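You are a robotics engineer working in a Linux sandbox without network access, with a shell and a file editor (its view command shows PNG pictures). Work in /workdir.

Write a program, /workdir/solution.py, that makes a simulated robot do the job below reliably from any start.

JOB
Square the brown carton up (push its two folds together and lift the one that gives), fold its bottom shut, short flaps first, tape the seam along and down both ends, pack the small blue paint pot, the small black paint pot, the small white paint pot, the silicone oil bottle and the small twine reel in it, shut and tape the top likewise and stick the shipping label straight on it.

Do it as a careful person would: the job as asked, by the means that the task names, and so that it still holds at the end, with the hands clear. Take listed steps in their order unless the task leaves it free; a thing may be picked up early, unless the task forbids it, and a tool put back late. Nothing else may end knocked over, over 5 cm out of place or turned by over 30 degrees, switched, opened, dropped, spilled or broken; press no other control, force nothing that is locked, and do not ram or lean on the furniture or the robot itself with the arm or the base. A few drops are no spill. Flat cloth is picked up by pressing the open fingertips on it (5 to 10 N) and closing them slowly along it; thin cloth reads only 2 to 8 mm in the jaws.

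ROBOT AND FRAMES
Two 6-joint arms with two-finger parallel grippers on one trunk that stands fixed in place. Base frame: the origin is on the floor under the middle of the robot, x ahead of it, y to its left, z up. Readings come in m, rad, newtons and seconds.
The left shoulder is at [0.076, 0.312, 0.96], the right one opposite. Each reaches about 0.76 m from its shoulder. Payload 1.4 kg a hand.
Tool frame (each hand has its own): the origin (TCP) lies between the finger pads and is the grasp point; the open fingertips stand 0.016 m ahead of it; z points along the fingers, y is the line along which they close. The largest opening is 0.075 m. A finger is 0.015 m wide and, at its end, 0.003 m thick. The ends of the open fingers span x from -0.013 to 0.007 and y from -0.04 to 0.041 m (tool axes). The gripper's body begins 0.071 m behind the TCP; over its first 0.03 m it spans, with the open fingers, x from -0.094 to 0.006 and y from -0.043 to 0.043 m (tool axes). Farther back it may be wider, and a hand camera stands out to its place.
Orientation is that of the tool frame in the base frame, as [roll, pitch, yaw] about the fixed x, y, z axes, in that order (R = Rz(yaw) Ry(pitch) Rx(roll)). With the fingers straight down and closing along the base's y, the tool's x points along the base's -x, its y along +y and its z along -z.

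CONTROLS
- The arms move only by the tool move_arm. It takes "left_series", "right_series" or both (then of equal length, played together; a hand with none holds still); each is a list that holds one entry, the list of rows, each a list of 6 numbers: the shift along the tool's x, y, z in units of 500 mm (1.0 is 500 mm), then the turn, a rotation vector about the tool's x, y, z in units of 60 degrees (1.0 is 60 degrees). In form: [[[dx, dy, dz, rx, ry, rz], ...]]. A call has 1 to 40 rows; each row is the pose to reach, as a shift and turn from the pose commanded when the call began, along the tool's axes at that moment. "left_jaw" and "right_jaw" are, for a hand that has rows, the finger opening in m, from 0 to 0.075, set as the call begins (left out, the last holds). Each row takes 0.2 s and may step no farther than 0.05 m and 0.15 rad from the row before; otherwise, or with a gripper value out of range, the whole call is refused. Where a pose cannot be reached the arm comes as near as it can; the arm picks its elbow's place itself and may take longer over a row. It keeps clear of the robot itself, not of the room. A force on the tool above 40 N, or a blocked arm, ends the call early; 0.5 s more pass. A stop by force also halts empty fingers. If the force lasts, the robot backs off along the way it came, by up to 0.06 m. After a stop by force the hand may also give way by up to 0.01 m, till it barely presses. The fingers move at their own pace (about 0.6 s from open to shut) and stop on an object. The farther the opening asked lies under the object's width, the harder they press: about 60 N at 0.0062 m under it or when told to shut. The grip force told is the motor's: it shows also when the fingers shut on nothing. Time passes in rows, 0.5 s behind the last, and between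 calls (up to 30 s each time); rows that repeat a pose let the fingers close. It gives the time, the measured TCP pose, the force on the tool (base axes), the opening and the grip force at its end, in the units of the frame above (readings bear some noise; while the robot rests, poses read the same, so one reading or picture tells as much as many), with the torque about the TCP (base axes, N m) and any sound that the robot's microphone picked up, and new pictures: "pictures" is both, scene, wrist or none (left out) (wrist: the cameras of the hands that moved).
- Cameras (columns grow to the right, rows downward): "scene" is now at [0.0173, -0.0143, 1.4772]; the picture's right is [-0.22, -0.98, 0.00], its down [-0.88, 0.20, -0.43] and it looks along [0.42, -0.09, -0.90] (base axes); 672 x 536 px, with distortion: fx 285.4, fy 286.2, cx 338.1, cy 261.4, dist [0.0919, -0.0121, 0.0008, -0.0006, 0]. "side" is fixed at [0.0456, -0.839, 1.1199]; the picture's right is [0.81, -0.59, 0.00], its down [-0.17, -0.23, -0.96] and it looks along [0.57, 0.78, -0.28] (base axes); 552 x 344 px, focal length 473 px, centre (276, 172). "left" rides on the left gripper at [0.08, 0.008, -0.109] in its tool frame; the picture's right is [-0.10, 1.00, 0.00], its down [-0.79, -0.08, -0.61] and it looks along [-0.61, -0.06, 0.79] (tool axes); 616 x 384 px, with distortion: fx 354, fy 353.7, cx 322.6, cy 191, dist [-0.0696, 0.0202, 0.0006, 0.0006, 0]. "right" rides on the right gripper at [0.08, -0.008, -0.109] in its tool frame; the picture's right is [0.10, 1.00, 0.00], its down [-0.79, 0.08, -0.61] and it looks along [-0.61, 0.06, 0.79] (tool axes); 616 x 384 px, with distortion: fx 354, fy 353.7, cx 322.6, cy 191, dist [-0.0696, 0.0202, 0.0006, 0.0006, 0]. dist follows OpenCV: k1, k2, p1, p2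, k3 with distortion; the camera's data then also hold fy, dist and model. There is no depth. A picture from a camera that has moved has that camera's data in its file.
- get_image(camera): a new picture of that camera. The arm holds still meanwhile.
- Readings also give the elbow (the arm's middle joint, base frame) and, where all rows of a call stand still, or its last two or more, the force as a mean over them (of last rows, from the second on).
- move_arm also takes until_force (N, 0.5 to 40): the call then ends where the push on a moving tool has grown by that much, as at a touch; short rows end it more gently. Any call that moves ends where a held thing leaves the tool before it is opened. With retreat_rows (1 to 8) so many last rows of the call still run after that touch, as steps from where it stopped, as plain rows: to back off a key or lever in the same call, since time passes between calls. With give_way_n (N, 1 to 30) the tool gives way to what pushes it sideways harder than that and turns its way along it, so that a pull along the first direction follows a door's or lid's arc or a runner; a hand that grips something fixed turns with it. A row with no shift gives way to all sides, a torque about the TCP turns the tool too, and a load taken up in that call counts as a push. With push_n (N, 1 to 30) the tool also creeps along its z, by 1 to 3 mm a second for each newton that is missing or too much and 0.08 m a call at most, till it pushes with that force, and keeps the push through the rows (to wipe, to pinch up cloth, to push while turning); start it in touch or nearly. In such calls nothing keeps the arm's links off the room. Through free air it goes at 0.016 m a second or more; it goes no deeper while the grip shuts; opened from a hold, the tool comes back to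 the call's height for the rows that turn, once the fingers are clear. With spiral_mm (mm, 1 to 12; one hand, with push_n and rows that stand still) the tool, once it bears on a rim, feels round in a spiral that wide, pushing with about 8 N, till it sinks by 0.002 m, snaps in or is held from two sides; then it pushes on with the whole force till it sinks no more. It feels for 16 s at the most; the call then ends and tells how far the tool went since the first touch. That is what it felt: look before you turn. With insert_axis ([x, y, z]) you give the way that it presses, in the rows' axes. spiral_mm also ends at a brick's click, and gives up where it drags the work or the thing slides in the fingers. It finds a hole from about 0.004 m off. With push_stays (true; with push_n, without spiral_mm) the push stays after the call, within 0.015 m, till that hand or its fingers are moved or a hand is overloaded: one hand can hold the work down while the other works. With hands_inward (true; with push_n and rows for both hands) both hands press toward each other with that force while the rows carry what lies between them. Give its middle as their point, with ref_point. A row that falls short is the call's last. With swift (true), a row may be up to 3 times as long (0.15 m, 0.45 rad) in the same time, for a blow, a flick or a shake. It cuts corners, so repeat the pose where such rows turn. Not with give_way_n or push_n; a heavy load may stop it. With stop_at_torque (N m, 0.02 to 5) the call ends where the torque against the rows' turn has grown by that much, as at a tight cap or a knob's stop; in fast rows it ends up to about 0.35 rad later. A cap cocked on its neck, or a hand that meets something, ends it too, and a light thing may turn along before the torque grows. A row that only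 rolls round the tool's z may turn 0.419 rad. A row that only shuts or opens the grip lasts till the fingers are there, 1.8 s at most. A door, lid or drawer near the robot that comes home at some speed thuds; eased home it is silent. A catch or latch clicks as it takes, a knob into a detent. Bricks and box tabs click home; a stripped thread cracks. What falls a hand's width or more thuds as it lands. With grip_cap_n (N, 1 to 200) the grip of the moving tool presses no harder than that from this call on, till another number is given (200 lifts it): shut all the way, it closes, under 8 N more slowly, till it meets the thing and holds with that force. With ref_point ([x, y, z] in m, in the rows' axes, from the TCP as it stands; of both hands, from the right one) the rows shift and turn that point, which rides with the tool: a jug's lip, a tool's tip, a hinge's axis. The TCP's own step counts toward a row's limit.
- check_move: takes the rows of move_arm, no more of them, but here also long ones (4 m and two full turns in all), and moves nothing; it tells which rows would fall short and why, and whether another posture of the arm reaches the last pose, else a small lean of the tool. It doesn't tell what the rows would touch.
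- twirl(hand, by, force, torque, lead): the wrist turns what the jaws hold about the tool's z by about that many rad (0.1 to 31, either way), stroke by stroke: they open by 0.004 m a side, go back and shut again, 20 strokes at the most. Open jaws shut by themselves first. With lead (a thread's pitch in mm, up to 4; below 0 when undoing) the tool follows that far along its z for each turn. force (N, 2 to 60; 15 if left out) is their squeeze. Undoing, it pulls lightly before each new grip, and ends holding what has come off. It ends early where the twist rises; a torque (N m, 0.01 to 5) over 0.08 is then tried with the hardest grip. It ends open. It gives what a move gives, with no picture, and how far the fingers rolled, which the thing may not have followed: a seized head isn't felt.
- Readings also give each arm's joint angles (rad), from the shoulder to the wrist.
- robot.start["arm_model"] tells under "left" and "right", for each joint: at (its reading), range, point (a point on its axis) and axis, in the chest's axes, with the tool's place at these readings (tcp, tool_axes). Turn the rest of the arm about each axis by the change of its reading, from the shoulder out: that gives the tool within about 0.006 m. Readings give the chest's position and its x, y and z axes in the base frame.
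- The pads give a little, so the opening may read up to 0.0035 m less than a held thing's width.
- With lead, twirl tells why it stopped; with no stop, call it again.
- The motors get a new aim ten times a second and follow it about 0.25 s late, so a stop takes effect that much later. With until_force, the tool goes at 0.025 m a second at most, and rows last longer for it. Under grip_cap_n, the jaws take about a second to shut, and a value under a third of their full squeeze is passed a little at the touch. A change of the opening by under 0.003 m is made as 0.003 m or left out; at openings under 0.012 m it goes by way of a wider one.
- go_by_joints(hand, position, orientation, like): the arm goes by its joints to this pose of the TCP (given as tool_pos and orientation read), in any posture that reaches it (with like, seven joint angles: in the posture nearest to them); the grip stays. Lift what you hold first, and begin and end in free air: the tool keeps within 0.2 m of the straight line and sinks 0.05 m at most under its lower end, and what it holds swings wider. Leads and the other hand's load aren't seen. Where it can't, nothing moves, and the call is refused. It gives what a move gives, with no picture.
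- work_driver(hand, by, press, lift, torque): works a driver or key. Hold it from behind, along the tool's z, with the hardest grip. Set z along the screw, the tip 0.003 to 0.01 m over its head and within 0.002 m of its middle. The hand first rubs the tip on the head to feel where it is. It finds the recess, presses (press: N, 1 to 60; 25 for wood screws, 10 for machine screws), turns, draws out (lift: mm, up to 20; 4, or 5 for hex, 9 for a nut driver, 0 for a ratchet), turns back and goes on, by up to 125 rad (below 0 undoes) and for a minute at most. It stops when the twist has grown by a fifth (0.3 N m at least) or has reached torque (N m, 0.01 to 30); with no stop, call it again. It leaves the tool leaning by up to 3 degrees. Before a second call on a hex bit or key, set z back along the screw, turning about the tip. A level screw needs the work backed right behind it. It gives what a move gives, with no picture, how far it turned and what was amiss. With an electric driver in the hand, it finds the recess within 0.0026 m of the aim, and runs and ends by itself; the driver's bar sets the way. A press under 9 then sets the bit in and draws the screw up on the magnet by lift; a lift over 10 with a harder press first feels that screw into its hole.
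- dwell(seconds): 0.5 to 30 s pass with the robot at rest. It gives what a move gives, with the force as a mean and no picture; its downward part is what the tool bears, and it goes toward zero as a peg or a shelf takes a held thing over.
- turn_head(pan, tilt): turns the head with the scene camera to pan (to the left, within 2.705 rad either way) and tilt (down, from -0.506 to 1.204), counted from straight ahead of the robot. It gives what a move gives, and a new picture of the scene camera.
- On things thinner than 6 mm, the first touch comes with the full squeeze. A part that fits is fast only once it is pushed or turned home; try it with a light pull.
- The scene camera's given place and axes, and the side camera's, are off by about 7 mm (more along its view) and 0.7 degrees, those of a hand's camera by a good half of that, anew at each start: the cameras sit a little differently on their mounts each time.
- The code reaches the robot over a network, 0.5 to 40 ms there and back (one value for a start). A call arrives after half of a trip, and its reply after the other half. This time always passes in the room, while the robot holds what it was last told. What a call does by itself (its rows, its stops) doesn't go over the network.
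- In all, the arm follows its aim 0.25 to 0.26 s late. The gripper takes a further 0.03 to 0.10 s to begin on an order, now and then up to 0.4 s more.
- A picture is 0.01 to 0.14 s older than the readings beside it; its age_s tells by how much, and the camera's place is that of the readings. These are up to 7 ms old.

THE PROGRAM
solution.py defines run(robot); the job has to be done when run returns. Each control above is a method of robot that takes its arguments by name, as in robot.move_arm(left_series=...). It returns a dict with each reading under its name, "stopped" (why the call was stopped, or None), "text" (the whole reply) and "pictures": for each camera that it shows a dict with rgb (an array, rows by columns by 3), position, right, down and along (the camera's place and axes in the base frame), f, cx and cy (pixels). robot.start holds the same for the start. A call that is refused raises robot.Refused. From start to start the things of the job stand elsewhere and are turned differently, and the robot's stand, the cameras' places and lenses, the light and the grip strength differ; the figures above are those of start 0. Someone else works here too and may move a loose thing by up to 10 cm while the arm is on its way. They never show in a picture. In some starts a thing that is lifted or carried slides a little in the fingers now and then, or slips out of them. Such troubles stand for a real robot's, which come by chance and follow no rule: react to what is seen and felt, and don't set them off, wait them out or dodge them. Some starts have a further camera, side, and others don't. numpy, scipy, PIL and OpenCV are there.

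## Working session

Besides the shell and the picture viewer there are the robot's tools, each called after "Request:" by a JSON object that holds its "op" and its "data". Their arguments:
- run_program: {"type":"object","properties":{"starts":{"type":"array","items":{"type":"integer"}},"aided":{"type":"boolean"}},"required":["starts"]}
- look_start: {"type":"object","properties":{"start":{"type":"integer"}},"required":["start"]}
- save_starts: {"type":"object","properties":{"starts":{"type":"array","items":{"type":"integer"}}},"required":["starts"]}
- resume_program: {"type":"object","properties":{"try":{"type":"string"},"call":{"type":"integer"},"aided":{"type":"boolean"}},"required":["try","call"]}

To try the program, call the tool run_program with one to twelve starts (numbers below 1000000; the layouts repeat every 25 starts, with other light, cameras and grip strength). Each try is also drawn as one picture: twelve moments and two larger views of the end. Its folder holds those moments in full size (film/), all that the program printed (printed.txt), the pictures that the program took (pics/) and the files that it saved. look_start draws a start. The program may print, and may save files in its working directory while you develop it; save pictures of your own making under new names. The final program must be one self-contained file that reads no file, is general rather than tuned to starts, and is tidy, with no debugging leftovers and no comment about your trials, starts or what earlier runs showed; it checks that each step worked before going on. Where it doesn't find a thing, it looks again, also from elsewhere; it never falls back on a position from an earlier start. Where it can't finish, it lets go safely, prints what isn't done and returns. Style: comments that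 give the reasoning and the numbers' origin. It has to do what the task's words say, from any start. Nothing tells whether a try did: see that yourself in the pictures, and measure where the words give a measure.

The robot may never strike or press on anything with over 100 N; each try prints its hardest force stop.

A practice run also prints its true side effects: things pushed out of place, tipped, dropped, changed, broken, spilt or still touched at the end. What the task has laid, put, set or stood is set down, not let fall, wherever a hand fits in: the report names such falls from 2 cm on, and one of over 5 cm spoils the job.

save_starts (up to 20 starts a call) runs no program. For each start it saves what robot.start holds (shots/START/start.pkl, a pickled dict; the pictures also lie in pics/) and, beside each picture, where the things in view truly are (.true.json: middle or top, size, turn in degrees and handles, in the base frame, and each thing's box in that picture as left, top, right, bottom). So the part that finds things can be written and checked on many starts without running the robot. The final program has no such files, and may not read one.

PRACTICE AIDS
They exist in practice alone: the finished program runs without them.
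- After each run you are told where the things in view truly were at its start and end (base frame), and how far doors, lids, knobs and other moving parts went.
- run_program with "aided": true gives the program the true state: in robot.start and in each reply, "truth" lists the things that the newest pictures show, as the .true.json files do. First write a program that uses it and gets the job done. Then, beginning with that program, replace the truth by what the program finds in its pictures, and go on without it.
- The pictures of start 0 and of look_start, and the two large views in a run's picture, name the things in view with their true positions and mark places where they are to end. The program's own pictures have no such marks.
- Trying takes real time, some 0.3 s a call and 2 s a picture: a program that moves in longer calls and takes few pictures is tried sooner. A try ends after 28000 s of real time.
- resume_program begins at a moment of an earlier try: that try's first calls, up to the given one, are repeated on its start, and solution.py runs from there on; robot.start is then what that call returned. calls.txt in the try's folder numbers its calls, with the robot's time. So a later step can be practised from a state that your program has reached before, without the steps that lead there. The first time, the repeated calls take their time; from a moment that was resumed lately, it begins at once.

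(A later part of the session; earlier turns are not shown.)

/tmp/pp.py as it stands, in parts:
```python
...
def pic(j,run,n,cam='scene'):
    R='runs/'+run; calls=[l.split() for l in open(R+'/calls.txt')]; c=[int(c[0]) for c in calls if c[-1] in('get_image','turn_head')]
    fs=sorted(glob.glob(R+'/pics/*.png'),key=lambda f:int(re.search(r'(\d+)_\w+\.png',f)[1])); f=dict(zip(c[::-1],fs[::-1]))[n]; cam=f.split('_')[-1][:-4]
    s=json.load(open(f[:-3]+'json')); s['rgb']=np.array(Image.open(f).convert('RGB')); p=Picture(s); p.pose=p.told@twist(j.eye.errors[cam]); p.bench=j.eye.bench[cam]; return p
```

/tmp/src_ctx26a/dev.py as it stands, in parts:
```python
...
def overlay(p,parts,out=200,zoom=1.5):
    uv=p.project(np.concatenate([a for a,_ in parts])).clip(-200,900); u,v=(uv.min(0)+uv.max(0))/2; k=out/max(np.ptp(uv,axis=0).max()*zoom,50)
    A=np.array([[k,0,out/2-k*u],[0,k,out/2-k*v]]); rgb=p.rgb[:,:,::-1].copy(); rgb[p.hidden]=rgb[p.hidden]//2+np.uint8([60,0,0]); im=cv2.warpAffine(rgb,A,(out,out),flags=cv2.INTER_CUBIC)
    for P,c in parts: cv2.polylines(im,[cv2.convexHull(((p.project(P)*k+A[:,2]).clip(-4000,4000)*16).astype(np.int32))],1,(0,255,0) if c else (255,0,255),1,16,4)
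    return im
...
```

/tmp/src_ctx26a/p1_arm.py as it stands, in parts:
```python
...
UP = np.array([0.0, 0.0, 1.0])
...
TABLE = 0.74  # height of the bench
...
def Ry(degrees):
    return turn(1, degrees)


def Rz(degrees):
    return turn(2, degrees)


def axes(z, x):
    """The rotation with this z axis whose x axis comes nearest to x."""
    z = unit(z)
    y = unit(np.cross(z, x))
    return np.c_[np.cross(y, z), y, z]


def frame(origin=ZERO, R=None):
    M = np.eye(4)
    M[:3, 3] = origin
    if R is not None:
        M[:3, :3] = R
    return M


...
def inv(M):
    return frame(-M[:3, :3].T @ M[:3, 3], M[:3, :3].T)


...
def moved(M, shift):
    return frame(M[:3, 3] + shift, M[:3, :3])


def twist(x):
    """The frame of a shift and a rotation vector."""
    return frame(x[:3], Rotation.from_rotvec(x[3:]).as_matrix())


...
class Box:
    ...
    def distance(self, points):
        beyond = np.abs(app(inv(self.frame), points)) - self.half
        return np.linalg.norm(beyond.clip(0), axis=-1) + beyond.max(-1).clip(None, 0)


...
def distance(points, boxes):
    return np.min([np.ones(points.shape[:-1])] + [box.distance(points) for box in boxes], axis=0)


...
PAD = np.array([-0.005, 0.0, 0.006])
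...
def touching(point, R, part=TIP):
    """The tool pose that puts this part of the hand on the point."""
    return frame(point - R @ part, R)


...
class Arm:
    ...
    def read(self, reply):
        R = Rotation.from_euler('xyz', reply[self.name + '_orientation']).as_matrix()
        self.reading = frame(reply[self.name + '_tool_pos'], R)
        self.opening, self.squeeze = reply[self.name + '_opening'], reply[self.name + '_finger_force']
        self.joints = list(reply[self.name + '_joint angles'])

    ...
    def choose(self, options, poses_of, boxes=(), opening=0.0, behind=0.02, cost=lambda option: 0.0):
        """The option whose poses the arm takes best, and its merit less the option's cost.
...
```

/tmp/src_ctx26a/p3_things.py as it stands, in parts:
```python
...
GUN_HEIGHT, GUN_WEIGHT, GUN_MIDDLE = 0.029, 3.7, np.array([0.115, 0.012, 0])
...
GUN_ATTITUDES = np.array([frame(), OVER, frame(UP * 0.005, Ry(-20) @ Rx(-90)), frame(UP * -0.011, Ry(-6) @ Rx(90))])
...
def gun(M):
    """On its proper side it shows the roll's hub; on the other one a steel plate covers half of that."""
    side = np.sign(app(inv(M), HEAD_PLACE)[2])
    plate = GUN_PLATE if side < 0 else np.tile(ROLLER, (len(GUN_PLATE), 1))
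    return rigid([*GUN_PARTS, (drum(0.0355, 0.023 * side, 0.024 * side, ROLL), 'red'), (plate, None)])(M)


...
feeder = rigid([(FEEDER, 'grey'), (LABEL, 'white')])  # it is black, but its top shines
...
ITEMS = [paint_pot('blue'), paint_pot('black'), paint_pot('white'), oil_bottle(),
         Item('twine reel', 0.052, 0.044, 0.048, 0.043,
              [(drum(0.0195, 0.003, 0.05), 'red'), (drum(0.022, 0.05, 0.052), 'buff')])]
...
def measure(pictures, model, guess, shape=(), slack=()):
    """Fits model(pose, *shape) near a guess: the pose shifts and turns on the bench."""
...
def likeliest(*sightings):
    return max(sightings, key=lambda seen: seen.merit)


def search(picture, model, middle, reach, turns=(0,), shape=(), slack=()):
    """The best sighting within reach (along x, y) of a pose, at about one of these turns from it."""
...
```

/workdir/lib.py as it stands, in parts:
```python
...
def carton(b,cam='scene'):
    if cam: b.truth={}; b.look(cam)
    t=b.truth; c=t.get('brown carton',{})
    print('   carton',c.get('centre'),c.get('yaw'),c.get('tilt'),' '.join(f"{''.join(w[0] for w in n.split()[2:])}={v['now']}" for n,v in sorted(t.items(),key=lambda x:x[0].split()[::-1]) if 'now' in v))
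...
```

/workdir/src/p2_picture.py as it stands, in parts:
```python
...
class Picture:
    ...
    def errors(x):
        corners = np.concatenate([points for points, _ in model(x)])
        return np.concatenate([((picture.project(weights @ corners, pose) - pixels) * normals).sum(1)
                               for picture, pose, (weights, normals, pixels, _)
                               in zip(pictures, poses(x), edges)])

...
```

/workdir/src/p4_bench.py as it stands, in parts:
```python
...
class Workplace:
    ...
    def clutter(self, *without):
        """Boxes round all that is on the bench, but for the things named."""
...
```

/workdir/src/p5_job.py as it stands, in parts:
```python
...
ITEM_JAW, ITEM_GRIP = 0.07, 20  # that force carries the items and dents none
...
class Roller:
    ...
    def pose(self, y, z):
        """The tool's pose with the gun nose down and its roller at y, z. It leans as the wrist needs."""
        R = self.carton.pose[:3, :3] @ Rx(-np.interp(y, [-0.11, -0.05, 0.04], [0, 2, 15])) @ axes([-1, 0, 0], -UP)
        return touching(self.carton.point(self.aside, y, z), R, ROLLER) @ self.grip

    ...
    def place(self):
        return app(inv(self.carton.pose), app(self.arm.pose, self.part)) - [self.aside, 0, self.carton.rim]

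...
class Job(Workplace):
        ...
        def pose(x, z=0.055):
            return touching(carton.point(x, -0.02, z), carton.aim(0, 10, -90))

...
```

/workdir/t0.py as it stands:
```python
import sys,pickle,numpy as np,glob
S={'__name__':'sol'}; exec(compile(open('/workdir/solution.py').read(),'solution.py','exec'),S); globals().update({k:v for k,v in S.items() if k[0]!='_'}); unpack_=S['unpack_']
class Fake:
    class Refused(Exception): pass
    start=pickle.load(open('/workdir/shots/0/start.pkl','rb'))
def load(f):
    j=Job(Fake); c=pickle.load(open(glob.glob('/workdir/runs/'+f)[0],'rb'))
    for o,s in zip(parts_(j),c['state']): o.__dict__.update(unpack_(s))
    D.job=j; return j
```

Request:
{"op": "run_program", "data": {"starts": [207,213,214], "aided": true}}

```text
start 207: the program ran to its end; ended at 1437 s after 794 calls; force stops 1, the hardest at 40 N; side effects: small twine reel was let fall 3 cm into its place; picture: runs/148_start207/film.png
truly, at the start (base frame, m): brown carton middle [0.468, -0.215, 0.742], turned -77.0 degrees; small blue paint pot middle [0.349, 0.062, 0.776], turned 68.0 degrees; brown carton inside top [0.425, -0.226, 0.821], turned -77.0 degrees; small black paint pot middle [0.367, 0.138, 0.776], turned 76.0 degrees; small white paint pot middle [0.386, 0.214, 0.776], turned 84.0 degrees; silicone oil bottle middle [0.434, 0.075, 0.783], turned 76.0 degrees; small twine reel middle [0.456, 0.163, 0.772], turned -104.0 degrees; shipping label middle [0.608, 0.004, 0.815], turned -94.0 degrees; brown carton left bottom flap middle [0.378, -0.208, 0.748], turned to 0.0 degrees (shut 90.0, open 0.0); brown carton front bottom flap middle [0.381, -0.236, 0.742], turned to 0.0 degrees (shut 90.0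, open 0.0); brown carton left wall middle [0.462, -0.189, 0.748], turned to 2.0 degrees (shut 90.0, open 0.0); brown carton back bottom flap middle [0.416, -0.387, 0.751], turned to 0.0 degrees (shut 90.0, open 0.0); brown carton left top flap middle [0.546, -0.169, 0.748], turned to 0.0 degrees (shut 90.0, open 0.0); brown carton front top flap middle [0.556, -0.195, 0.742], turned to 0.0 degrees (shut 90.0, open 0.0); brown carton back wall middle [0.504, -0.366, 0.751], turned to 178.0 degrees (shut 90.0, open 0.0); brown carton right bottom flap middle [0.426, -0.413, 0.744], turned to -0.0 degrees (shut 90.0, open 0.0)
truly, at the end (base frame, m): brown carton middle [0.381, -0.227, 0.792], turned 92.0 degrees; small blue paint pot middle [0.505, -0.296, 0.777], turned 56.0 degrees; brown carton inside top [0.46, -0.225, 0.748], turned 92.0 degrees; small black paint pot middle [0.426, -0.302, 0.777], turned 2.0 degrees; small white paint pot middle [0.499, -0.225, 0.774], turned 15.0 degrees; silicone oil bottle middle [0.447, -0.271, 0.784], turned 142.0 degrees; small twine reel middle [0.43, -0.219, 0.77], turned -179.0 degrees; shipping label middle [0.608, 0.004, 0.815], turned -94.0 degrees; red tape gun middle [0.327, -0.731, 0.769], turned 1.0 degrees
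truly, parts that move: brown carton left bottom flap turns from 90 (shut) to 0 (open) degrees: 0 at the start, 0 to 171.3 on the way, 90 at the end; brown carton front bottom flap turns from 90 (shut) to 0 (open) degrees: 0 at the start, -4.8 to 90.5 on the way, 90.3 at the end; brown carton left wall turns from 90 (shut) to 0 (open) degrees: 2 at the start, 2 to 98 on the way, 88.1 at the end; brown carton back bottom flap turns from 90 (shut) to 0 (open) degrees: 0 at the start, -30.9 to 90.6 on the way, 90.1 at the end; brown carton left top flap turns from 90 (shut) to 0 (open) degrees: 0 at the start, -0.3 to 1.4 on the way, -0.3 at the end; brown carton front top flap turns from 90 (shut) to 0 (open) degrees: 0 at the start, -0.2 to 3.6 on the way, 0.3 at the end; brown carton back wall turns from 90 (shut) to 0 (open) degrees: 178 at the start, 45 to 178 on the way, 91.9 at the end; brown carton right bottom flap turns from 90 (shut) to 0 (open) degrees: -0 at the start, -0.8 to 170.8 on the way, 93.8 at the end

start 213: the program ran to its end; ended at 1203 s after 698 calls; force stops 0; side effects: none; picture: runs/148_start213/film.png
truly, at the start (base frame, m): brown carton middle [0.408, -0.153, 0.742], turned -74.0 degrees; small blue paint pot middle [0.433, 0.242, 0.776], turned -91.0 degrees; brown carton inside top [0.365, -0.165, 0.821], turned -74.0 degrees; small black paint pot middle [0.443, 0.165, 0.776], turned -83.0 degrees; small white paint pot middle [0.453, 0.087, 0.776], turned -75.0 degrees; silicone oil bottle middle [0.358, 0.199, 0.783], turned -83.0 degrees; small twine reel middle [0.37, 0.11, 0.772], turned 97.0 degrees; shipping label middle [0.566, 0.128, 0.815], turned -100.0 degrees; brown carton left bottom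 flap middle [0.318, -0.15, 0.748], turned to 0.0 degrees (shut 90.0, open 0.0); brown carton left wall middle [0.401, -0.126, 0.748], turned to 2.0 degrees (shut 90.0, open 0.0); brown carton front bottom flap middle [0.322, -0.177, 0.742], turned to 0.0 degrees (shut 90.0, open 0.0); order board middle [0.402, 0.159, 0.743], turned -83.0 degrees; brown carton left top flap middle [0.484, -0.103, 0.748], turned to 0.0 degrees (shut 90.0, open 0.0); brown carton front top flap middle [0.495, -0.128, 0.742], turned to 0.0 degrees (shut 90.0, open 0.0); brown carton back bottom flap middle [0.364, -0.326, 0.751], turned to 0.0 degrees (shut 90.0, open 0.0); brown carton back wall middle [0.451, -0.302, 0.751], turned to 178.0 degrees (shut 90.0, open 0.0)
truly, at the end (base frame, m): brown carton middle [0.362, -0.23, 0.792], turned 86.0 degrees; small blue paint pot middle [0.479, -0.314, 0.777], turned -155.0 degrees; brown carton inside top [0.441, -0.236, 0.748], turned 86.0 degrees; small black paint pot middle [0.397, -0.309, 0.777], turned -152.0 degrees; small white paint pot middle [0.477, -0.244, 0.775], turned -147.0 degrees; silicone oil bottle middle [0.421, -0.279, 0.784], turned -150.0 degrees; small twine reel middle [0.409, -0.232, 0.77], turned 20.0 degrees; shipping label middle [0.566, 0.128, 0.815], turned -100.0 degrees; red tape gun middle [0.267, -0.736, 0.769], turned -3.0 degrees
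truly, parts that move: brown carton left bottom flap turns from 90 (shut) to 0 (open) degrees: 0 at the start, 0 to 172 on the way, 90 at the end; brown carton left wall turns from 90 (shut) to 0 (open) degrees: 2 at the start, 2 to 135 on the way, 87.8 at the end; brown carton front bottom flap turns from 90 (shut) to 0 (open) degrees: 0 at the start, -4 to 90.8 on the way, 90.3 at the end; brown carton left top flap turns from 90 (shut) to 0 (open) degrees: 0 at the start, -0.1 to 1.2 on the way, 0.1 at the end; brown carton front top flap turns from 90 (shut) to 0 (open) degrees: 0 at the start, -0.2 to 3.5 on the way, 0.6 at the end; brown carton back bottom flap turns from 90 (shut) to 0 (open) degrees: 0 at the start, -25.6 to 90.5 on the way, 90 at the end; brown carton back wall turns from 90 (shut) to 0 (open) degrees: 178 at the start, 45 to 178 on the way, 92.2 at the end; brown carton right bottom flap turns from 90 (shut) to 0 (open) degrees: -0 at the start, -0 to 172 on the way, 94.2 at the end

start 214: the program ran to its end; ended at 1276 s after 745 calls; force stops 0; side effects: none; picture: runs/148_start214/film.png
truly, at the start (base frame, m): brown carton middle [0.512, -0.195, 0.742], turned -65.0 degrees; small blue paint pot middle [0.477, 0.077, 0.776], turned 102.0 degrees; brown carton inside top [0.471, -0.213, 0.821], turned -65.0 degrees; small black paint pot middle [0.451, 0.15, 0.776], turned 110.0 degrees; small white paint pot middle [0.425, 0.224, 0.776], turned 118.0 degrees; silicone oil bottle middle [0.541, 0.135, 0.783], turned 110.0 degrees; small twine reel middle [0.511, 0.22, 0.772], turned -70.0 degrees; shipping label middle [0.673, 0.075, 0.815], turned -106.0 degrees; brown carton left bottom flap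 middle [0.422, -0.206, 0.748], turned to 0.0 degrees (shut 90.0, open 0.0); brown carton front bottom flap middle [0.43, -0.232, 0.742], turned to 0.0 degrees (shut 90.0, open 0.0); brown carton left wall middle [0.5, -0.17, 0.748], turned to 2.0 degrees (shut 90.0, open 0.0); brown carton left top flap middle [0.578, -0.134, 0.748], turned to 0.0 degrees (shut 90.0, open 0.0); brown carton front top flap middle [0.593, -0.157, 0.742], turned to 0.0 degrees (shut 90.0, open 0.0); brown carton back bottom flap middle [0.494, -0.373, 0.751], turned to 0.0 degrees (shut 90.0, open 0.0); brown carton back wall middle [0.576, -0.336, 0.751], turned to 178.0 degrees (shut 90.0, open 0.0); brown carton right bottom flap middle [0.509, -0.397, 0.744], turned to -0.0 degrees (shut 90.0, open 0.0)
truly, at the end (base frame, m): brown carton middle [0.379, -0.239, 0.792], turned 95.0 degrees; small blue paint pot middle [0.5, -0.304, 0.777], turned 38.0 degrees; brown carton inside top [0.458, -0.232, 0.748], turned 95.0 degrees; small black paint pot middle [0.417, -0.307, 0.777], turned 47.0 degrees; small white paint pot middle [0.498, -0.231, 0.774], turned 85.0 degrees; silicone oil bottle middle [0.446, -0.279, 0.784], turned 30.0 degrees; small twine reel middle [0.416, -0.237, 0.77], turned -158.0 degrees; shipping label middle [0.673, 0.075, 0.815], turned -106.0 degrees; red tape gun middle [0.351, -0.702, 0.769], turned 6.0 degrees
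truly, parts that move: brown carton left bottom flap turns from 90 (shut) to 0 (open) degrees: 0 at the start, 0 to 170.6 on the way, 89.9 at the end; brown carton front bottom flap turns from 90 (shut) to 0 (open) degrees: 0 at the start, -9.2 to 90.6 on the way, 90.2 at the end; brown carton left wall turns from 90 (shut) to 0 (open) degrees: 2 at the start, 2 to 135 on the way, 87.9 at the end; brown carton left top flap turns from 90 (shut) to 0 (open) degrees: 0 at the start, 0 to 0.2 on the way, 0.1 at the end; brown carton front top flap turns from 90 (shut) to 0 (open) degrees: 0 at the start, -0.7 to 2.6 on the way, 0.2 at the end; brown carton back bottom flap turns from 90 (shut) to 0 (open) degrees: 0 at the start, -24.4 to 90.5 on the way, 90.1 at the end; brown carton back wall turns from 90 (shut) to 0 (open) degrees: 178 at the start, 45 to 178 on the way, 92.1 at the end; brown carton right bottom flap turns from 90 (shut) to 0 (open) degrees: -0 at the start, -1.3 to 171.9 on the way, 92.6 at the end
```

```bash
cd /workdir; for s in 207 213 214; do echo "#### $s"; grep -E "Could|FAILED|GRIP|carry|draw|  up |down |stand |DEV|^==|UNSURE" runs/148_start$s/out.txt | cut -c1-210; done
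```

```text
#### 207
== 0 t0 (0s) find the things
== 37 t84 (64s) make room
   carry 0 0 [-0.91  0.41] [ 0.24 -0.77] 5 [0.24 0.1 ]
   GRIP 48 want [25.  0. -2.] at [26. -0. -4.] then [26. -1. -4.] turn [0. 0. 0.] z [ 0.41  0.   -0.91] x [-0.91  0.   -0.41] o 21.7 54.5 F [1.7, -1.4, 2.9]
== 57 t122 (82s) square the carton up
== 102 t206 (122s) stand it up
   121 UNSURE carton [ 0.472 -0.219] 0 [79.  0.  3. -2.  2.] 0.25 0.69 5.3 e  
== 121 t244 (142s) fold the bottom flaps
    264 down l [-27.  41. 190.] o0 F[-4.  3. 11.] r [ 39. -73. 221.] o6 F[3. 1. 4.]
== 280 t452 (262s) tape the first half of the bottom seam
   GRIP 314 want [48.  0. -5.] at [48.  0. -2.] then [49. -3. -2.] turn [-0. -0.  0.] z [ 0.26  0.   -0.97] x [0.97 0.   0.26] o 21.7 55.0 F [-0.8, -0.6, 3.1]
== 364 t583 (347s) turn the carton round for the rest of the bottom seam
== 389 t659 (383s) tape the second half of the bottom seam
   GRIP 410 want [48.  0. -5.] at [49. -1. -2.] then [51. -3. -3.] turn [-0. -1. -0.] z [ 0.26  0.   -0.97] x [0.97 0.   0.26] o 21.7 55.0 F [-0.6, 0.9, 4.1]
== 461 t766 (456s) turn the carton over
== 507 t869 (512s) pack the blue paint pot
== 531 t914 (536s) pack the black paint pot
== 560 t966 (560s) pack the white paint pot
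Could not pack the white paint pot: a move ended early: stopped in row 4 (left hand): the held thing left the tool; the commanded pose is now the measured one.
FAILED 572 ['<lambda>:2844', 'pack:2568', 'fetch_item:2560', 'relay:2539', 'take_item:2470', 'go:447', 'play:523']
== 628 t1091 (631s) pack the oil bottle
   630 UNSURE oil bottle [0.443 0.076] 0 0.00 0.04 10.0 e [-101.  -11.] 90 
   stand left (0, 1) -0.99 [0.489 0.069 0.762] -0.01 [0.391 0.015]
Could not pack the oil bottle: a move ended early: stopped in row 3 (left hand): the force on the tool passed its limit at 40 N (the readings are from after the stop); the commanded pose is now the measured one
FAILED 637 ['<lambda>:2844', 'pack:2568', 'fetch_item:2557', 'stand_item:2526', 'take_item:2452', 'lead:452', 'play:523']
   stand left (0, 1) -1.21 [0.49  0.066 0.762] -0.01 [0.384 0.015]
   stand left (55, 1) 0.0 [0.423 0.075 0.746] -0.02 [0.198 0.032]
== 712 t1280 (736s) pack the twine reel
Could not pack the twine reel: the twine reel does not come down on the carton's floor.
FAILED 750 ['<lambda>:2844', 'pack:2591']
== 794 t1436 (814s) fold the top flaps
#### 213
== 0 t0 (0s) find the things
== 37 t78 (62s) make room
   carry 0 0 [-1.  0.] [ 0.22 -0.75] 0 [0.17 0.05]
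   GRIP 48 want [25.  0. -2.] at [24.  0. -2.] then [25. -1. -2.] turn [-0. -0. -0.] z [ 0.  0. -1.] x [-1.  0.  0.] o 21.8 52.0 F [2.3, -0.5, 4.5]
== 57 t115 (78s) square the carton up
== 102 t195 (116s) stand it up
   119 UNSURE carton [ 0.457 -0.218] 8 [80.  0.  0. -1.  1.] 0.07 0.60 8.6 e  
== 119 t226 (133s) fold the bottom flaps
   137 UNSURE carton [ 0.455 -0.2  ] -5 [77. -2. 22. -3.  2.] 0.52 0.64 3.5 e [17. 10.] bb=-7 fb=-1 lb=21 lw=83
    257 down l [-26.  42. 186.] o0 F[-2.  1.  9.] r [ 47. -74. 218.] o4 F[3. 1. 5.]
== 281 t438 (251s) tape the first half of the bottom seam
    DEV 293 right 104mm 22deg [0.   0.03 0.04 0.28 0.02 0.05] 1 STOP
   GRIP 318 want [48.  0. -5.] at [38. -0. -5.] then [38. -1. -5.] turn [ 0.  1. -0.] z [ 0.26  0.   -0.97] x [0.97 0.   0.26] o 21.8 52.0 F [-0.1, -1.6, 2.0]
== 368 t573 (337s) turn the carton round for the rest of the bottom seam
   381 UNSURE carton [ 0.467 -0.225] -89 [92. 90. 90. 88. 90.] 0.43 0.77 2.0 e  
== 404 t690 (405s) tape the second half of the bottom seam
   GRIP 429 want [48.  0. -5.] at [36.  1. -4.] then [37. -1. -4.] turn [-0.  2. -1.] z [ 0.26  0.   -0.97] x [0.97 0.   0.26] o 21.8 51.5 F [-0.5, 1.8, 1.4]
== 479 t799 (474s) turn the carton over
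   523 UNSURE carton [ 0.444 -0.227] 7 [84. -0.  2.  1. -0.] 0.40 0.65 6.2 e  
== 527 t898 (527s) pack the blue paint pot
== 580 t998 (580s) pack the black paint pot
== 622 t1074 (622s) pack the white paint pot
== 649 t1118 (643s) pack the oil bottle
== 673 t1161 (664s) pack the twine reel
== 698 t1202 (683s) fold the top flaps
#### 214
== 0 t0 (0s) find the things
== 37 t92 (64s) make room
   carry 0 0 [-1.  0.] [ 0.26 -0.73] 5 [0.14 0.03]
   GRIP 48 want [25.  0. -2.] at [24.  1. -3.] then [25.  0. -2.] turn [0. 0. 0.] z [ 0.  0. -1.] x [-1.  0.  0.] o 21.8 51.8 F [-1.6, 2.6, 0.3]
== 57 t128 (80s) square the carton up
== 102 t212 (118s) stand it up
   119 UNSURE carton [ 0.468 -0.22 ] 7 [81.  0. -1. -0.  0.] 0.03 0.48 9.9 e  
== 119 t243 (135s) fold the bottom flaps
    253 down l [-24.  41. 189.] o0 F[-4.  3. 11.] r [ 50. -70. 218.] o6 F[4. 2. 4.]
== 279 t441 (246s) tape the first half of the bottom seam
   GRIP 326 want [48.  0. -5.] at [49.  3.  0.] then [52. -5.  0.] turn [-1. -1.  0.] z [ 0.26  0.   -0.97] x [0.97 0.   0.26] o 22.0 52.4 F [-0.7, 0.1, 4.4]
== 376 t597 (342s) turn the carton round for the rest of the bottom seam
== 401 t671 (377s) tape the second half of the bottom seam
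   GRIP 422 want [48.  0. -5.] at [49.  0.  0.] then [50. -3.  0.] turn [-0. -1.  0.] z [ 0.26  0.   -0.97] x [0.97 0.   0.26] o 22.0 52.1 F [-0.9, 0.6, 4.8]
    DEV 460 right 304mm 68deg [-0.61  0.31  0.08  0.15 -0.41  0.46] 31 STOP
Could not tape the second half of the bottom seam: a move ended early: stopped in row 19 (right hand): the held thing left the tool; the commanded pose is now the measured one.
FAILED 460 ['tape_half:2392', 'put_gun:1642', 'travel:469', 'play:523']
   up (-1, 0, 0, -40) -0.04 [0.24 0.13]
   down [ 0.473 -0.613] 23 12 [-0.05  0.12]
   474 UNSURE tape gun [ 0.441 -0.629] 53 0.42 0.32 8.0 e [-16. -13.   8.] -1 
   GRIP 481 want [-38.   0.   2.] at [-38.  -2.   4.] then [-38.  -0.   4.] turn [1. 0. 0.] z [-0.  0.  1.] x [-1. -0.  0.] o 22.7 11.1 F [-1.3, 1.4, 1.4]
   carry 0 0 [-0.91  0.41] [ 0.26 -0.73] 5 [0.4  0.11]
   GRIP 504 want [25.  0. -2.] at [26.  0. -4.] then [26. -0. -4.] turn [ 0.  0. -0.] z [ 0.41  0.   -0.91] x [-0.91  0.   -0.41] o 21.8 52.2 F [-1.7, 0.4, 1.3]
== 517 t877 (524s) turn the carton over
   558 UNSURE carton [ 0.455 -0.231] 4 [91.  0.  1.  1. -1.] 0.50 0.85 4.5 e  
== 567 t979 (588s) pack the blue paint pot
== 593 t1022 (611s) pack the black paint pot
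== 618 t1064 (632s) pack the white paint pot
== 659 t1134 (666s) pack the oil bottle
== 700 t1206 (700s) pack the twine reel
== 745 t1276 (736s) fold the top flaps
```

```bash
cd /workdir && cat /tmp/pp.py; cat > /tmp/a.py <<'EOF'
exec(open('/tmp/pp.py').read())
j=load('148_start213/ck0281.pkl'); run='147_start213'
p=pic(j,run,323)
middle=frame([0.4,-0.56,TABLE+GUN_HEIGHT])
s=likeliest(*[search(p,gun,pose,(0.24,0.4),range(0,360,20)) for pose in middle@GUN_ATTITUDES])
print(s.pose.round(3),s.share,s.score); ims=[overlay(p,gun(s.pose),380)]
for c in (326,346,391,411):
    h=pic(j,run,c); tool=h.told@inv(j.eye.mounts['right'])
    m=measure([h],gun,s.pose); print(c,m.share,m.score,m.clear,m.doubt, (inv(s.pose)@m.pose)[:3,3].round(3)); ims.append(cv2.resize(overlay(h,gun(m.pose),380,1.1),(380,380)))
    T=inv(m.pose)@h.pose@inv(j.eye.mounts['right']@twist(j.eye.errors['right'])); print(T.round(3))
cv2.imwrite('v/m.png',np.hstack(ims))
EOF
python /tmp/a.py; sed -n 326,339p runs/147_start213/calls.txt | tr '\n' ';'
```

```text
exec(open('t0.py').read())
import json,os
from PIL import Image
def pic(j,run,n,cam='scene'):
    R='runs/'+run; calls=[l.split() for l in open(R+'/calls.txt')]; c=[int(c[0]) for c in calls if c[-1] in('get_image','turn_head')]
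    fs=sorted(glob.glob(R+'/pics/*.png'),key=lambda f:int(re.search(r'(\d+)_\w+\.png',f)[1])); f=dict(zip(c[::-1],fs[::-1]))[n]; cam=f.split('_')[-1][:-4]
    s=json.load(open(f[:-3]+'json')); s['rgb']=np.array(Image.open(f).convert('RGB')); p=Picture(s); p.pose=p.told@twist(j.eye.errors[cam]); p.bench=j.eye.bench[cam]; return p
[[ 0.228  0.083 -0.97   0.398]
 [ 0.911  0.332  0.243 -0.75 ]
 [ 0.342 -0.94   0.     0.774]
 [ 0.     0.     0.     1.   ]] 0.9473684210526315 0.76510089635849
326 0.19205298013245034 0.37231503427028656 False [0.002 0.001 0.919] [0.001 0.    0.004]
[[-0.958  0.267 -0.104  0.031]
 [ 0.014  0.404  0.914 -0.057]
 [ 0.286  0.875 -0.391  0.046]
 [ 0.     0.     0.     1.   ]]
346 0.29931972789115646 0.5600473582744598 False [0.003 0.002 0.791] [0.001 0.    0.013]
[[-0.997  0.079 -0.023  0.026]
 [ 0.024  0.541  0.841 -0.056]
 [ 0.079  0.837 -0.541  0.037]
 [ 0.     0.     0.     1.   ]]
391 0.32413793103448274 0.56334188580513 False [0.002 0.002 0.759] [-0.001 -0.     0.006]
[[-0.998  0.066 -0.012  0.027]
 [ 0.025  0.537  0.843 -0.056]
 [ 0.062  0.841 -0.538  0.038]
 [ 0.     0.     0.     1.   ]]
411 0.3958333333333333 0.6816956996917725 False [0.001 0.001 0.215] [-0.006 -0.002  0.01 ]
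[[-0.999  0.052  0.006  0.03 ]
 [ 0.032  0.528  0.849 -0.054]
 [ 0.042  0.848 -0.529  0.029]
 [ 0.     0.     0.     1.   ]]
326 543.5 s get_image;327 544.7 s move_arm;328 545.7 s move_arm;329 546.9 s move_arm;330 547.7 s move_arm;331 548.4 s move_arm;332 549.9 s move_arm;333 550.8 s move_arm;334 552.3 s move_arm;335 553.6 s move_arm;336 554.4 s move_arm;337 559.2 s move_arm;338 559.2 s get_image;339 559.4 s get_image;
```

View /workdir/v/m.png

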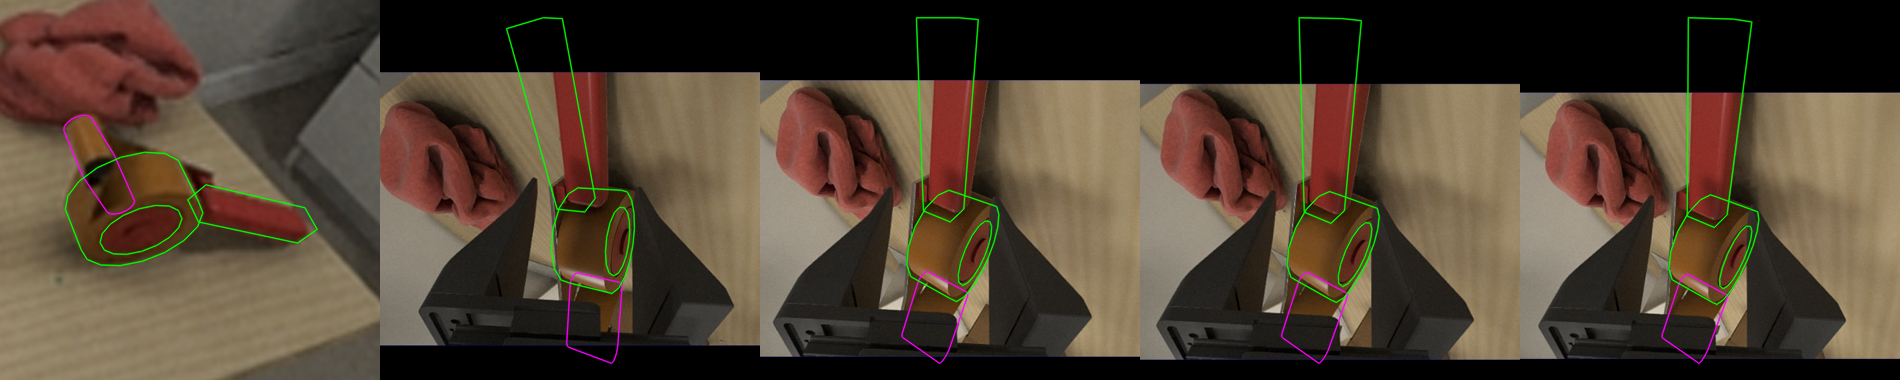

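```bash
cd /workdir && sed -n 120,200p src/dev.py | cut -c1-260; awk '$NF!="move_arm"' runs/147_start207/calls.txt | awk '$2>1240 || ($2>640 && $2<850)' | awk '{printf "%s:%s ",$1,$2}'; echo; ls runs/147_start207/pics/*right.png | tail -14 | xargs -n1 basename | tr '\n' ' '; cat > /tmp/a.py <<'EOF'
import cv2,glob,numpy as np,re
fs=sorted(glob.glob('runs/147_start207/pics/*.png'),key=lambda f:int(re.search(r'(\d+)_\w+\.png',f)[1]))
k=[i for i,f in enumerate(fs) if 'right' in f][-9:]
ims=[]
for i in k:
    for f in (fs[i-1],fs[i]):
        im=cv2.imread(f); im=cv2.resize(im[80:272,290:598] if 'scene' in f else im,(308,192)); cv2.putText(im,f[-13:-4],(5,20),0,0.6,(0,255,255),2); ims.append(im)
cv2.imwrite('v/m.png',np.vstack([np.hstack(ims[i:i+6]) for i in range(0,18,6)]))
EOF
python /tmp/a.py
```

```text
    j=D.job; j.rig.call('get_image',camera='scene'); v=D.new.get('red tape gun')
    if not v: j.rig.call('get_image',camera='right'); v=D.new.get('red tape gun')
    if v:
        d=j.carton.pose[:3,:3].T@(np.array(v['centre'])-v['handles'][0]); print('   cant',D.n,tag,round(np.degrees(np.arctan2(-d[0],-d[2])),1),(d*1000).round(),'read',round(np.degrees(np.arcsin(-(j.carton.pose[:3,:3].T@(j.right.pose@inv(j.grip))[:3,0])[0])),1)

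if LIE:
    def lie_steps(self):
        def lay(item,by,arm):
            arm=getattr(self,arm); self.park(); self.locate_item(item); foot=self.items[item]; places=self.free_places()
            def holding(place,slant,side): return place @ touching(UP * item.height / 2, Ry(slant) @ axes([1, 0, 0], side * UP), PAD)
            way=(55,1); boxes=self.clutter(item)
            h=arm.choose(range(0,360,15),lambda h:[moved(holding(frame(foot[:3,3],Rz(h)),*way),UP*z) for z in (0,0.05)],boxes,ITEM_JAW)[0]
            goal,m=arm.choose([f@frame(R=Rz(by))@item.lying for f in places],lambda g:[moved(holding(g,*way),UP*z) for z in (0,0.05)],boxes,ITEM_JAW,cost=lambda g:self.carrying_cost(foot,g)); print('lay',h,goal[:3,3],m)
            self.take_item(arm,item,lambda f:holding(frame(f[:3,3],Rz(h)),*way)); self.set_down(arm,holding(goal,*way)); self.park()
        def topple(item,by):
            arm=self.left; self.park(); self.locate_item(item); foot=self.items[item][:3,3]; d=Rz(by)[:,0]
            R=aim(arm.heading(foot),15); P=lambda s,z=0:touching(foot+d*s+UP*(item.height-0.008+z),R)
            arm.travel(P(-0.04,0.04),self.clutter(),0); arm.lead([P(-0.04,0.01),P(-0.04),P(-0.02),P(0),P(0.02),P(0.03)],4); arm.go(P(0.03,0.06)); self.park()
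        def stand(item):
            self.park(); self.locate_item(item)
            for k in range(3):
                if item.stands(self.items[item]): break
                self.stand_item(item); self.locate_item(item)
            self.take_item(self.left,item,lambda foot:self.grasp(self.left,item,foot)[0]); self.set_down(self.left,self.taken_at); self.park(); self.locate_item(item)
        rng=np.random.default_rng(int(abs(self.rig.robot.start['right_tool_pos'][1])*1e5+self.rig.robot.start['pictures']['scene']['f']*1000))
        def fake():
            self.carton=Standing(on_table(0.455,min(-0.225,*(p[1,3]-0.19 for p in self.items.values()))),UPRIGHT,90.); Job.take_stock=Job.park
        def top(item):
            foot=self.items[item][:3,3]; B=self.clutter(item)
            def ok(by):
                d=Rz(by)[:,0]; P=np.array([foot+d*s+UP*0.03 for s in (-0.04,0.04,0.07)])
                return min(distance(P,B).min(),P[2,0]-self.edge-0.02,0.045)+rng.uniform(0,0.01)
            topple(item,max(range(0,360,30),key=ok))
        def stand2(item):
            if self.misses: self.examine(item)
            stand(item)
        r=[('find the things',self.survey),('fake',fake)]
        for k in rng.permutation(5)[:LIE]: r+=[(f'topple {k}',lambda k=k:top(ITEMS[k])),(f'stand {k}',lambda k=k:stand2(ITEMS[k]))]
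        return r
    Job.steps=lie_steps
407:660.3 408:660.5 410:665.3 412:670.2 413:670.4 414:700.4 416:705.7 428:728.3 429:728.5 431:733.3 433:738.2 434:738.4 435:768.4 437:773.7 438:773.9 456:812.4 457:812.8 459:816.5 474:837.2 476:842.1 478:846.9 698:1264.3 700:1269.8 712:1287.9 713:1288.1 715:1293.0 717:1297.9 718:1298.5 720:1304.0 721:1304.2 733:1323.8 734:1324.0 736:1328.8 738:1333.7 739:1334.3 741:1339.8 742:1340.0 754:1354.9 758:1364.2 759:1364.3 761:1369.2 763:1374.1 764:1374.3 766:1377.7 767:1377.8 780:1399.8 781:1400.0 782:1430.0 784:1433.1 785:1433.2 803:1471.2 804:1471.7 806:1475.4 821:1496.3 
682_right.png 689_right.png 693_right.png 707_right.png 725_right.png 731_right.png 746_right.png 751_right.png 767_right.png 772_right.png 792_right.png 797_right.png 815_right.png 837_right.png 
```

View /workdir/v/m.png

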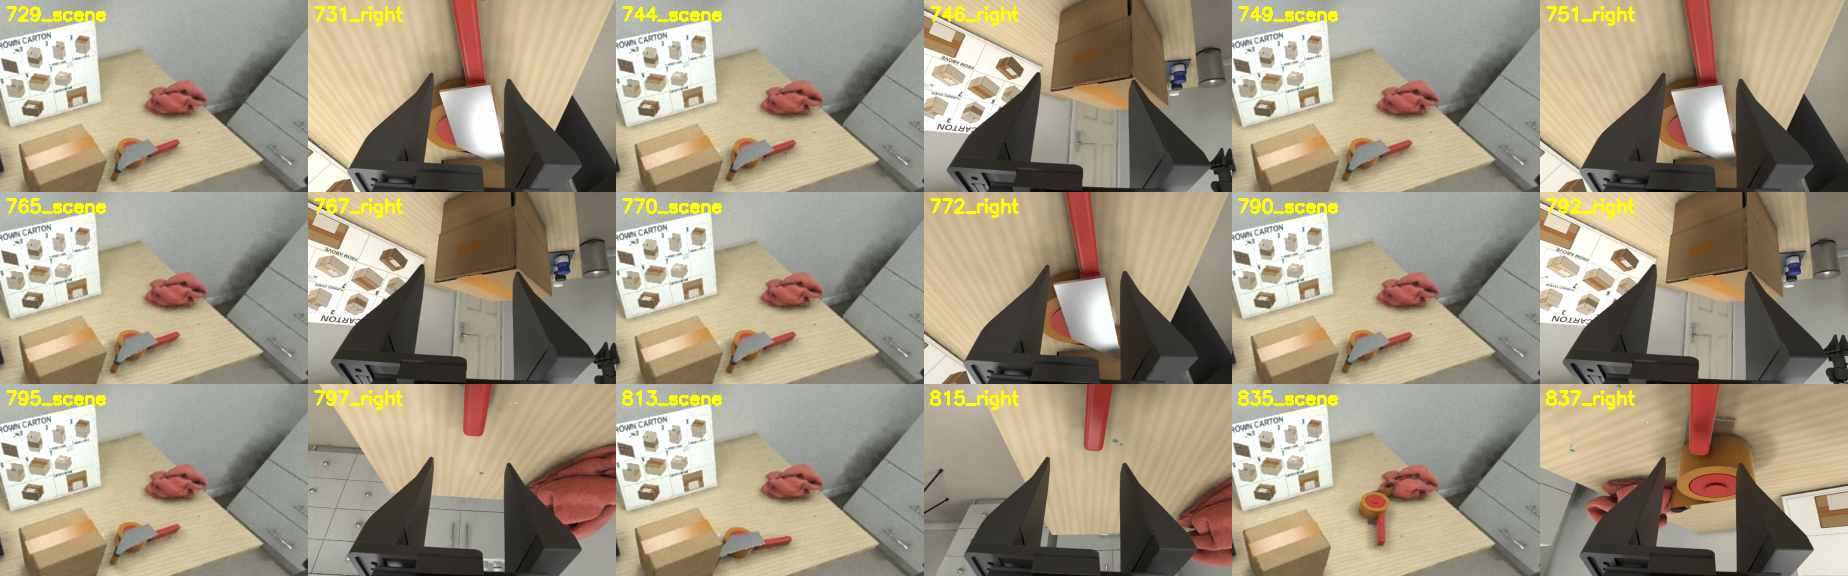

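```bash
cd /workdir && grep -n "^PAD\|^TIP\|^HEEL\|ITEM_JAW\|^TRIES\|PACKING_AIM =" src/*.py | head; awk '/^def aim/,/^$/' src/p1_arm.py; awk '/^def touching/,/^$/' src/p1_arm.py; awk '/^def distance/,/^$/' src/p1_arm.py; awk '/    def choose/,/    def go\(/' src/p1_arm.py | cut -c1-170 | head -90; grep -n "HAND_BALLS\|def hand_balls" -A8 src/p1_arm.py | head -50; grep -n "^ITEMS" -A16 src/p3_things.py | cut -c1-110 | grep "Item("
```

```text
src/dev.py:131:            h=arm.choose(range(0,360,15),lambda h:[moved(holding(frame(foot[:3,3],Rz(h)),*way),UP*z) for z in (0,0.05)],boxes,ITEM_JAW)[0]
src/dev.py:132:            goal,m=arm.choose([f@frame(R=Rz(by))@item.lying for f in places],lambda g:[moved(holding(g,*way),UP*z) for z in (0,0.05)],boxes,ITEM_JAW,cost=lambda g:self.carrying_cost(foot,g)); print('lay',h,goal[:3,3],m)
src/p1_arm.py:163:TIP = np.array([-0.003, 0.0, 0.016])
src/p1_arm.py:164:HEEL = np.array([0.006, 0.0, 0.016])
src/p1_arm.py:165:PAD = np.array([-0.005, 0.0, 0.006])
src/p5_job.py:7:TRIES = 6
src/p5_job.py:10:ITEM_JAW, ITEM_GRIP = 0.07, 20  # that force carries the items and dents none
src/p5_job.py:13:PACKING_AIM = aim(0, 9, 180)
src/p5_job.py:761:                                   self.clutter(item), ITEM_JAW, cost=lambda option: option[1])
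src/p5_job.py:779:                       self.clutter(), ITEM_JAW)
def aim(heading, tilt, roll=0.0):
    """Fingers that lean by tilt from straight down toward a heading; roll 0: camera underneath."""
    return Rz(heading) @ Ry(-tilt) @ np.diag([-1.0, 1.0, -1.0]) @ Rz(roll)

def touching(point, R, part=TIP):
    """The tool pose that puts this part of the hand on the point."""
    return frame(point - R @ part, R)

def distance(points, boxes):
    return np.min([np.ones(points.shape[:-1])] + [box.distance(points) for box in boxes], axis=0)

    def choose(self, options, poses_of, boxes=(), opening=0.0, behind=0.02, cost=lambda option: 0.0):
        """The option whose poses the arm takes best, and its merit less the option's cost.

        The merit is 0 with 0.12 rad to spare in the joints and 15 mm of room, and falls below that.
        """
        options = list(options)
        q = self.solve([poses_of(option) for option in options])
        joints = spare(q).reshape(len(options), -1).min(1)
        room = self.room(q.clip(LOW, HIGH), boxes, opening, behind=behind).reshape(len(options), -1).min(1)
        merits = 1.5 * (joints - 0.12).clip(None, 0) + 12 * (room - 0.015).clip(None, 0)
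        merits -= [cost(option) for option in options]
        self.chosen = joints[merits.argmax()], room[merits.argmax()]  #dev
        return options[merits.argmax()], merits.max()

    def go(self, *poses, push=ZERO, part=TIP, **options):
182:HAND_BALLS = np.array([(-0.005, 0, -0.01, 0.03), (-0.04, 0, -0.07, 0.06), (-0.044, 0, -0.12, 0.045),
183-                       (0.03, 0, -0.112, 0.025), (0.086, 0, -0.117, 0.03)])
184-LINK_RADII = np.array([0.036, 0.036, 0.045, 0.035, 0.05, 0.05, 0.05, 0.05, 0.055, 0.055])
185-TRUNK = [Box(frame([0, 0, 0.5]), [0.316, 0.75, 0.73]), Box(frame([0, 0, 0.945]), [0.18, 0.82, 0.15]),
186-         Box(frame([0, 0, 1.25]), [0.14, 0.16, 0.6])]
187-BENCH = Box(frame([0.72, 0, TABLE - 0.1]), [1.0, 2.0, 0.2])
188-# About how far the hand moves for one rad of each joint.
189-LEVERS = np.array([0.45, 0.4, 0.35, 0.25, 0.2, 0.12])
190-DICE = np.random.default_rng(0)
--
407:        hand = np.r_[HAND_BALLS, self.load.balls] if loaded else HAND_BALLS
408-        return np.c_[np.r_[at.carry(hand[:, :3])[0], at.links[0]], np.r_[hand[:, 3], LINK_RADII]]
409-
410-    def room(self, angles, boxes, opening=0.0, balls=None, behind=0.02):
411-        """For each row of angles the least distance from the boxes, the balls and the trunk.
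412-
413-        Only the parts of the fingers count whose z lies under behind.
414-        """
415-        at, hand = Posture(self.side, angles + self.zero), hand_points(opening)
135-         Item('twine reel', 0.052, 0.044, 0.048, 0.043,
```

```bash
cd /workdir && sed -n 166,181p src/p1_arm.py; sed -n 410,432p src/p1_arm.py; sed -n 118,140p src/p3_things.py | cut -c1-120; sed -n 1081,1104p src/p5_job.py; cat > /tmp/a.py <<'EOF'
exec(open('/tmp/pp.py').read())
import time
rng=np.random.default_rng(1)
def holding(item,place,slant,side,lean=0):
    R=Rz(lean)@Ry(slant)@axes([1,0,0],side*UP)
    return place@touching([-abs(lean)/4000,0,item.height/2],R,PAD)
old=[(55,1,0),(35,-1,0),(0,1,0),(0,-1,0),(15,-1,0),(-15,1,0)]
new=[(s,d,l) for s,d in ((55,1),(40,1),(35,-1),(20,1),(15,-1),(0,1),(0,-1),(-15,1),(-20,-1),(-35,1),(-40,-1)) for l in (0,12,-12,24,-24)]
for ck in ('148_start214/ck0700.pkl','148_start207/ck0628.pkl'):
    j=load(ck); item=ITEMS[4]; B=j.clutter(item); print(j.feeder[:2,3],j.carton.pose[:2,3],j.edge)
    res=[]
    while len(res)<150:
        x,y=rng.uniform(j.edge+0.04,0.62),rng.uniform(-0.1,0.22); P=frame([x,y,TABLE],Rz(rng.uniform(0,360)))@item.lying
        if distance(np.array([[x,y,TABLE+0.02]]),B)[0]<0.028: continue
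        m=[max(a.choose(W,lambda w:[moved(holding(item,P,*w),UP*z) for z in (0,0.05)],B,ITEM_JAW)[1] for a in j.rig.arms) for W in (old,new)]
        res.append([x,y,distance(np.array([[x,y,TABLE+0.02]]),B)[0]]+m)
    res=np.array(res)
    for t in (-0.1,-0.2,-0.4): print(t,(res[:,3:]>t).mean(0))
    print(res[res[:,4]<-0.3].round(2)[:25])
EOF
python /tmp/a.py
```

```text
# A finger is a wedge: z along it, how far its back reaches along -x, and its thickness.
FINGER = np.array([(0.016, -0.012, 0.003), (0.008, -0.017, 0.005), (0.0, -0.022, 0.007),
                   (-0.01, -0.03, 0.01), (-0.02, -0.038, 0.012), (-0.03, -0.048, 0.015),
                   (-0.04, -0.058, 0.018), (-0.05, -0.075, 0.023), (-0.058, -0.097, 0.028),
                   (-0.071, -0.097, 0.028)])
HAND_BODY = np.array(
    [(x, y, z) for x in (-0.088, -0.057, -0.025, 0.006) for y in (-0.043, 0, 0.043)
     for z in (-0.073, -0.087)]
    + [(-0.044 + 0.03 * np.cos(a), 0.03 * np.sin(a), z) for a in np.arange(8) * np.pi / 4
       for z in (-0.105, -0.125, -0.145)]
    + [(-0.095, y, -0.108) for y in (-0.015, 0.015)])
HAND_CAMERA = np.array(
    [(x, 0, -0.112) for x in (0.01, 0.035, 0.06)]
    + [(0.086 + x, y, -0.117 + z) for x, z in ((0.017, 0), (-0.017, 0), (0, 0.017), (0, -0.017))
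       for y in (-0.02, 0.02)])
# Balls (x, y, z, radius) that hold the hand, and the radii of those along the links.
    def room(self, angles, boxes, opening=0.0, balls=None, behind=0.02):
        """For each row of angles the least distance from the boxes, the balls and the trunk.

        Only the parts of the fingers count whose z lies under behind.
        """
        at, hand = Posture(self.side, angles + self.zero), hand_points(opening)
        hand = np.r_[np.c_[hand, np.zeros(len(hand))][hand[:, 2] < behind], self.load.balls]
        points = np.concatenate([at.carry(hand[:, :3]), at.links], 1)
        gaps = distance(points, boxes)
        if balls is not None:
            between = cdist(points.reshape(-1, 3), balls[:, :3]) - balls[:, 3]
            gaps = np.minimum(gaps, between.min(1).reshape(gaps.shape))
        # The last five balls lie on the upper arm and the elbow, which belong next to the trunk.
        gaps[:, :-5] = np.minimum(gaps[:, :-5], distance(points[:, :-5], TRUNK))
        return (gaps - np.r_[hand[:, 3], LINK_RADII]).min(1)

    def choose(self, options, poses_of, boxes=(), opening=0.0, behind=0.02, cost=lambda option: 0.0):
        """The option whose poses the arm takes best, and its merit less the option's cost.

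        The merit is 0 with 0.12 rad to spare in the joints and 15 mm of room, and falls below that.
        """
        options = list(options)
        q = self.solve([poses_of(option) for option in options])
    body = np.r_[drum(0.019, 0, 0.001), drum(0.0215, 0.003, 0.038), drum(0.016, 0.045, 0.046)]
    lid = drum(0.0187, 0.047, 0.0595)
    return Item(f'{colour} paint pot', 0.06, 0.044, 0.06, 0.037,
                [(drum(0.022, 0, 0.032), None), (drum(0.0215, 0.032, 0.038), colour), (lid, colour)],
                [(body, 'thing'), (lid, colour)])


def oil_bottle():
    body, cap = drum(0.016, 0, 0.04), drum(0.0092, 0.062, 0.074)
    shoulder = np.r_[drum(0.0155, 0.04, 0.05), drum(0.008, 0.05, 0.06)]
    return Item('oil bottle', 0.074, 0.032, 0.049, 0.031, [(body, None), (shoulder, 'yellow'), (cap, 'white')],
                [(body, 'thing'), (shoulder, 'yellow'), (cap, 'thing')])


MAT = 0.006
# The reel's flanges have the bench's colour, so it has no outline of its own; but its two ends are alike.
ITEMS = [paint_pot('blue'), paint_pot('black'), paint_pot('white'), oil_bottle(),
         Item('twine reel', 0.052, 0.044, 0.048, 0.043,
              [(drum(0.0195, 0.003, 0.05), 'red'), (drum(0.022, 0.05, 0.052), 'buff')])]


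# ---------------------------------------------------------------------------------------------
# Looking
    def place_carton(self, goal, near_enough=0.022):
        for strokes in itertools.count():
            self.locate_carton()
            carton = self.carton
            by = (yaw_of(carton.pose) - yaw_of(goal) + 45) % 360 - 45
            # The same tolerance holds for the middle and for what the turn does 0.15 m from it.
            if max(apart(carton.pose, goal), 0.15 * np.radians(abs(by))) < near_enough:
                return
            if strokes == 5:
                raise Trouble('the carton does not get to its place')
            # Till a short flap braces it, the carton shears when it is squeezed. Nearer than 0.4 m,
            # it leaves the left hand no room before the trunk.
            if carton.flaps.max() < 70 and (carton.rim == BOTTOM_UP or carton.pose[0, 3] < 0.4):
                self.drag(goal)
            else:
                # Across the robot's view the carton is longer, and the left hand needs room before it.
                farther = max(0.015, 0.45 - goal[0, 3]) if by > 110 else 0
                self.wring(moved(goal, [farther, 0, 0]), by if by < 110 else 93)
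            self.park()

    def turn_round(self):
        self.place_carton(self.home @ frame(R=Rz(180)))
        self.carton.pose = self.carton.pose @ frame(R=Rz(180))

[0.659 0.07 ] [ 0.445 -0.232] 0.3200000000000002
-0.1 [0.667 0.893]
-0.2 [0.707 0.92 ]
-0.4 [0.82  0.993]
[[ 0.57 -0.08  0.05 -1.1  -0.62]
 [ 0.56 -0.08  0.04 -1.09 -0.3 ]]
[0.616 0.004] [ 0.462 -0.223] 0.29300000000000015
-0.1 [0.6   0.867]
-0.2 [0.7   0.947]
-0.4 [0.887 1.   ]
[]
```

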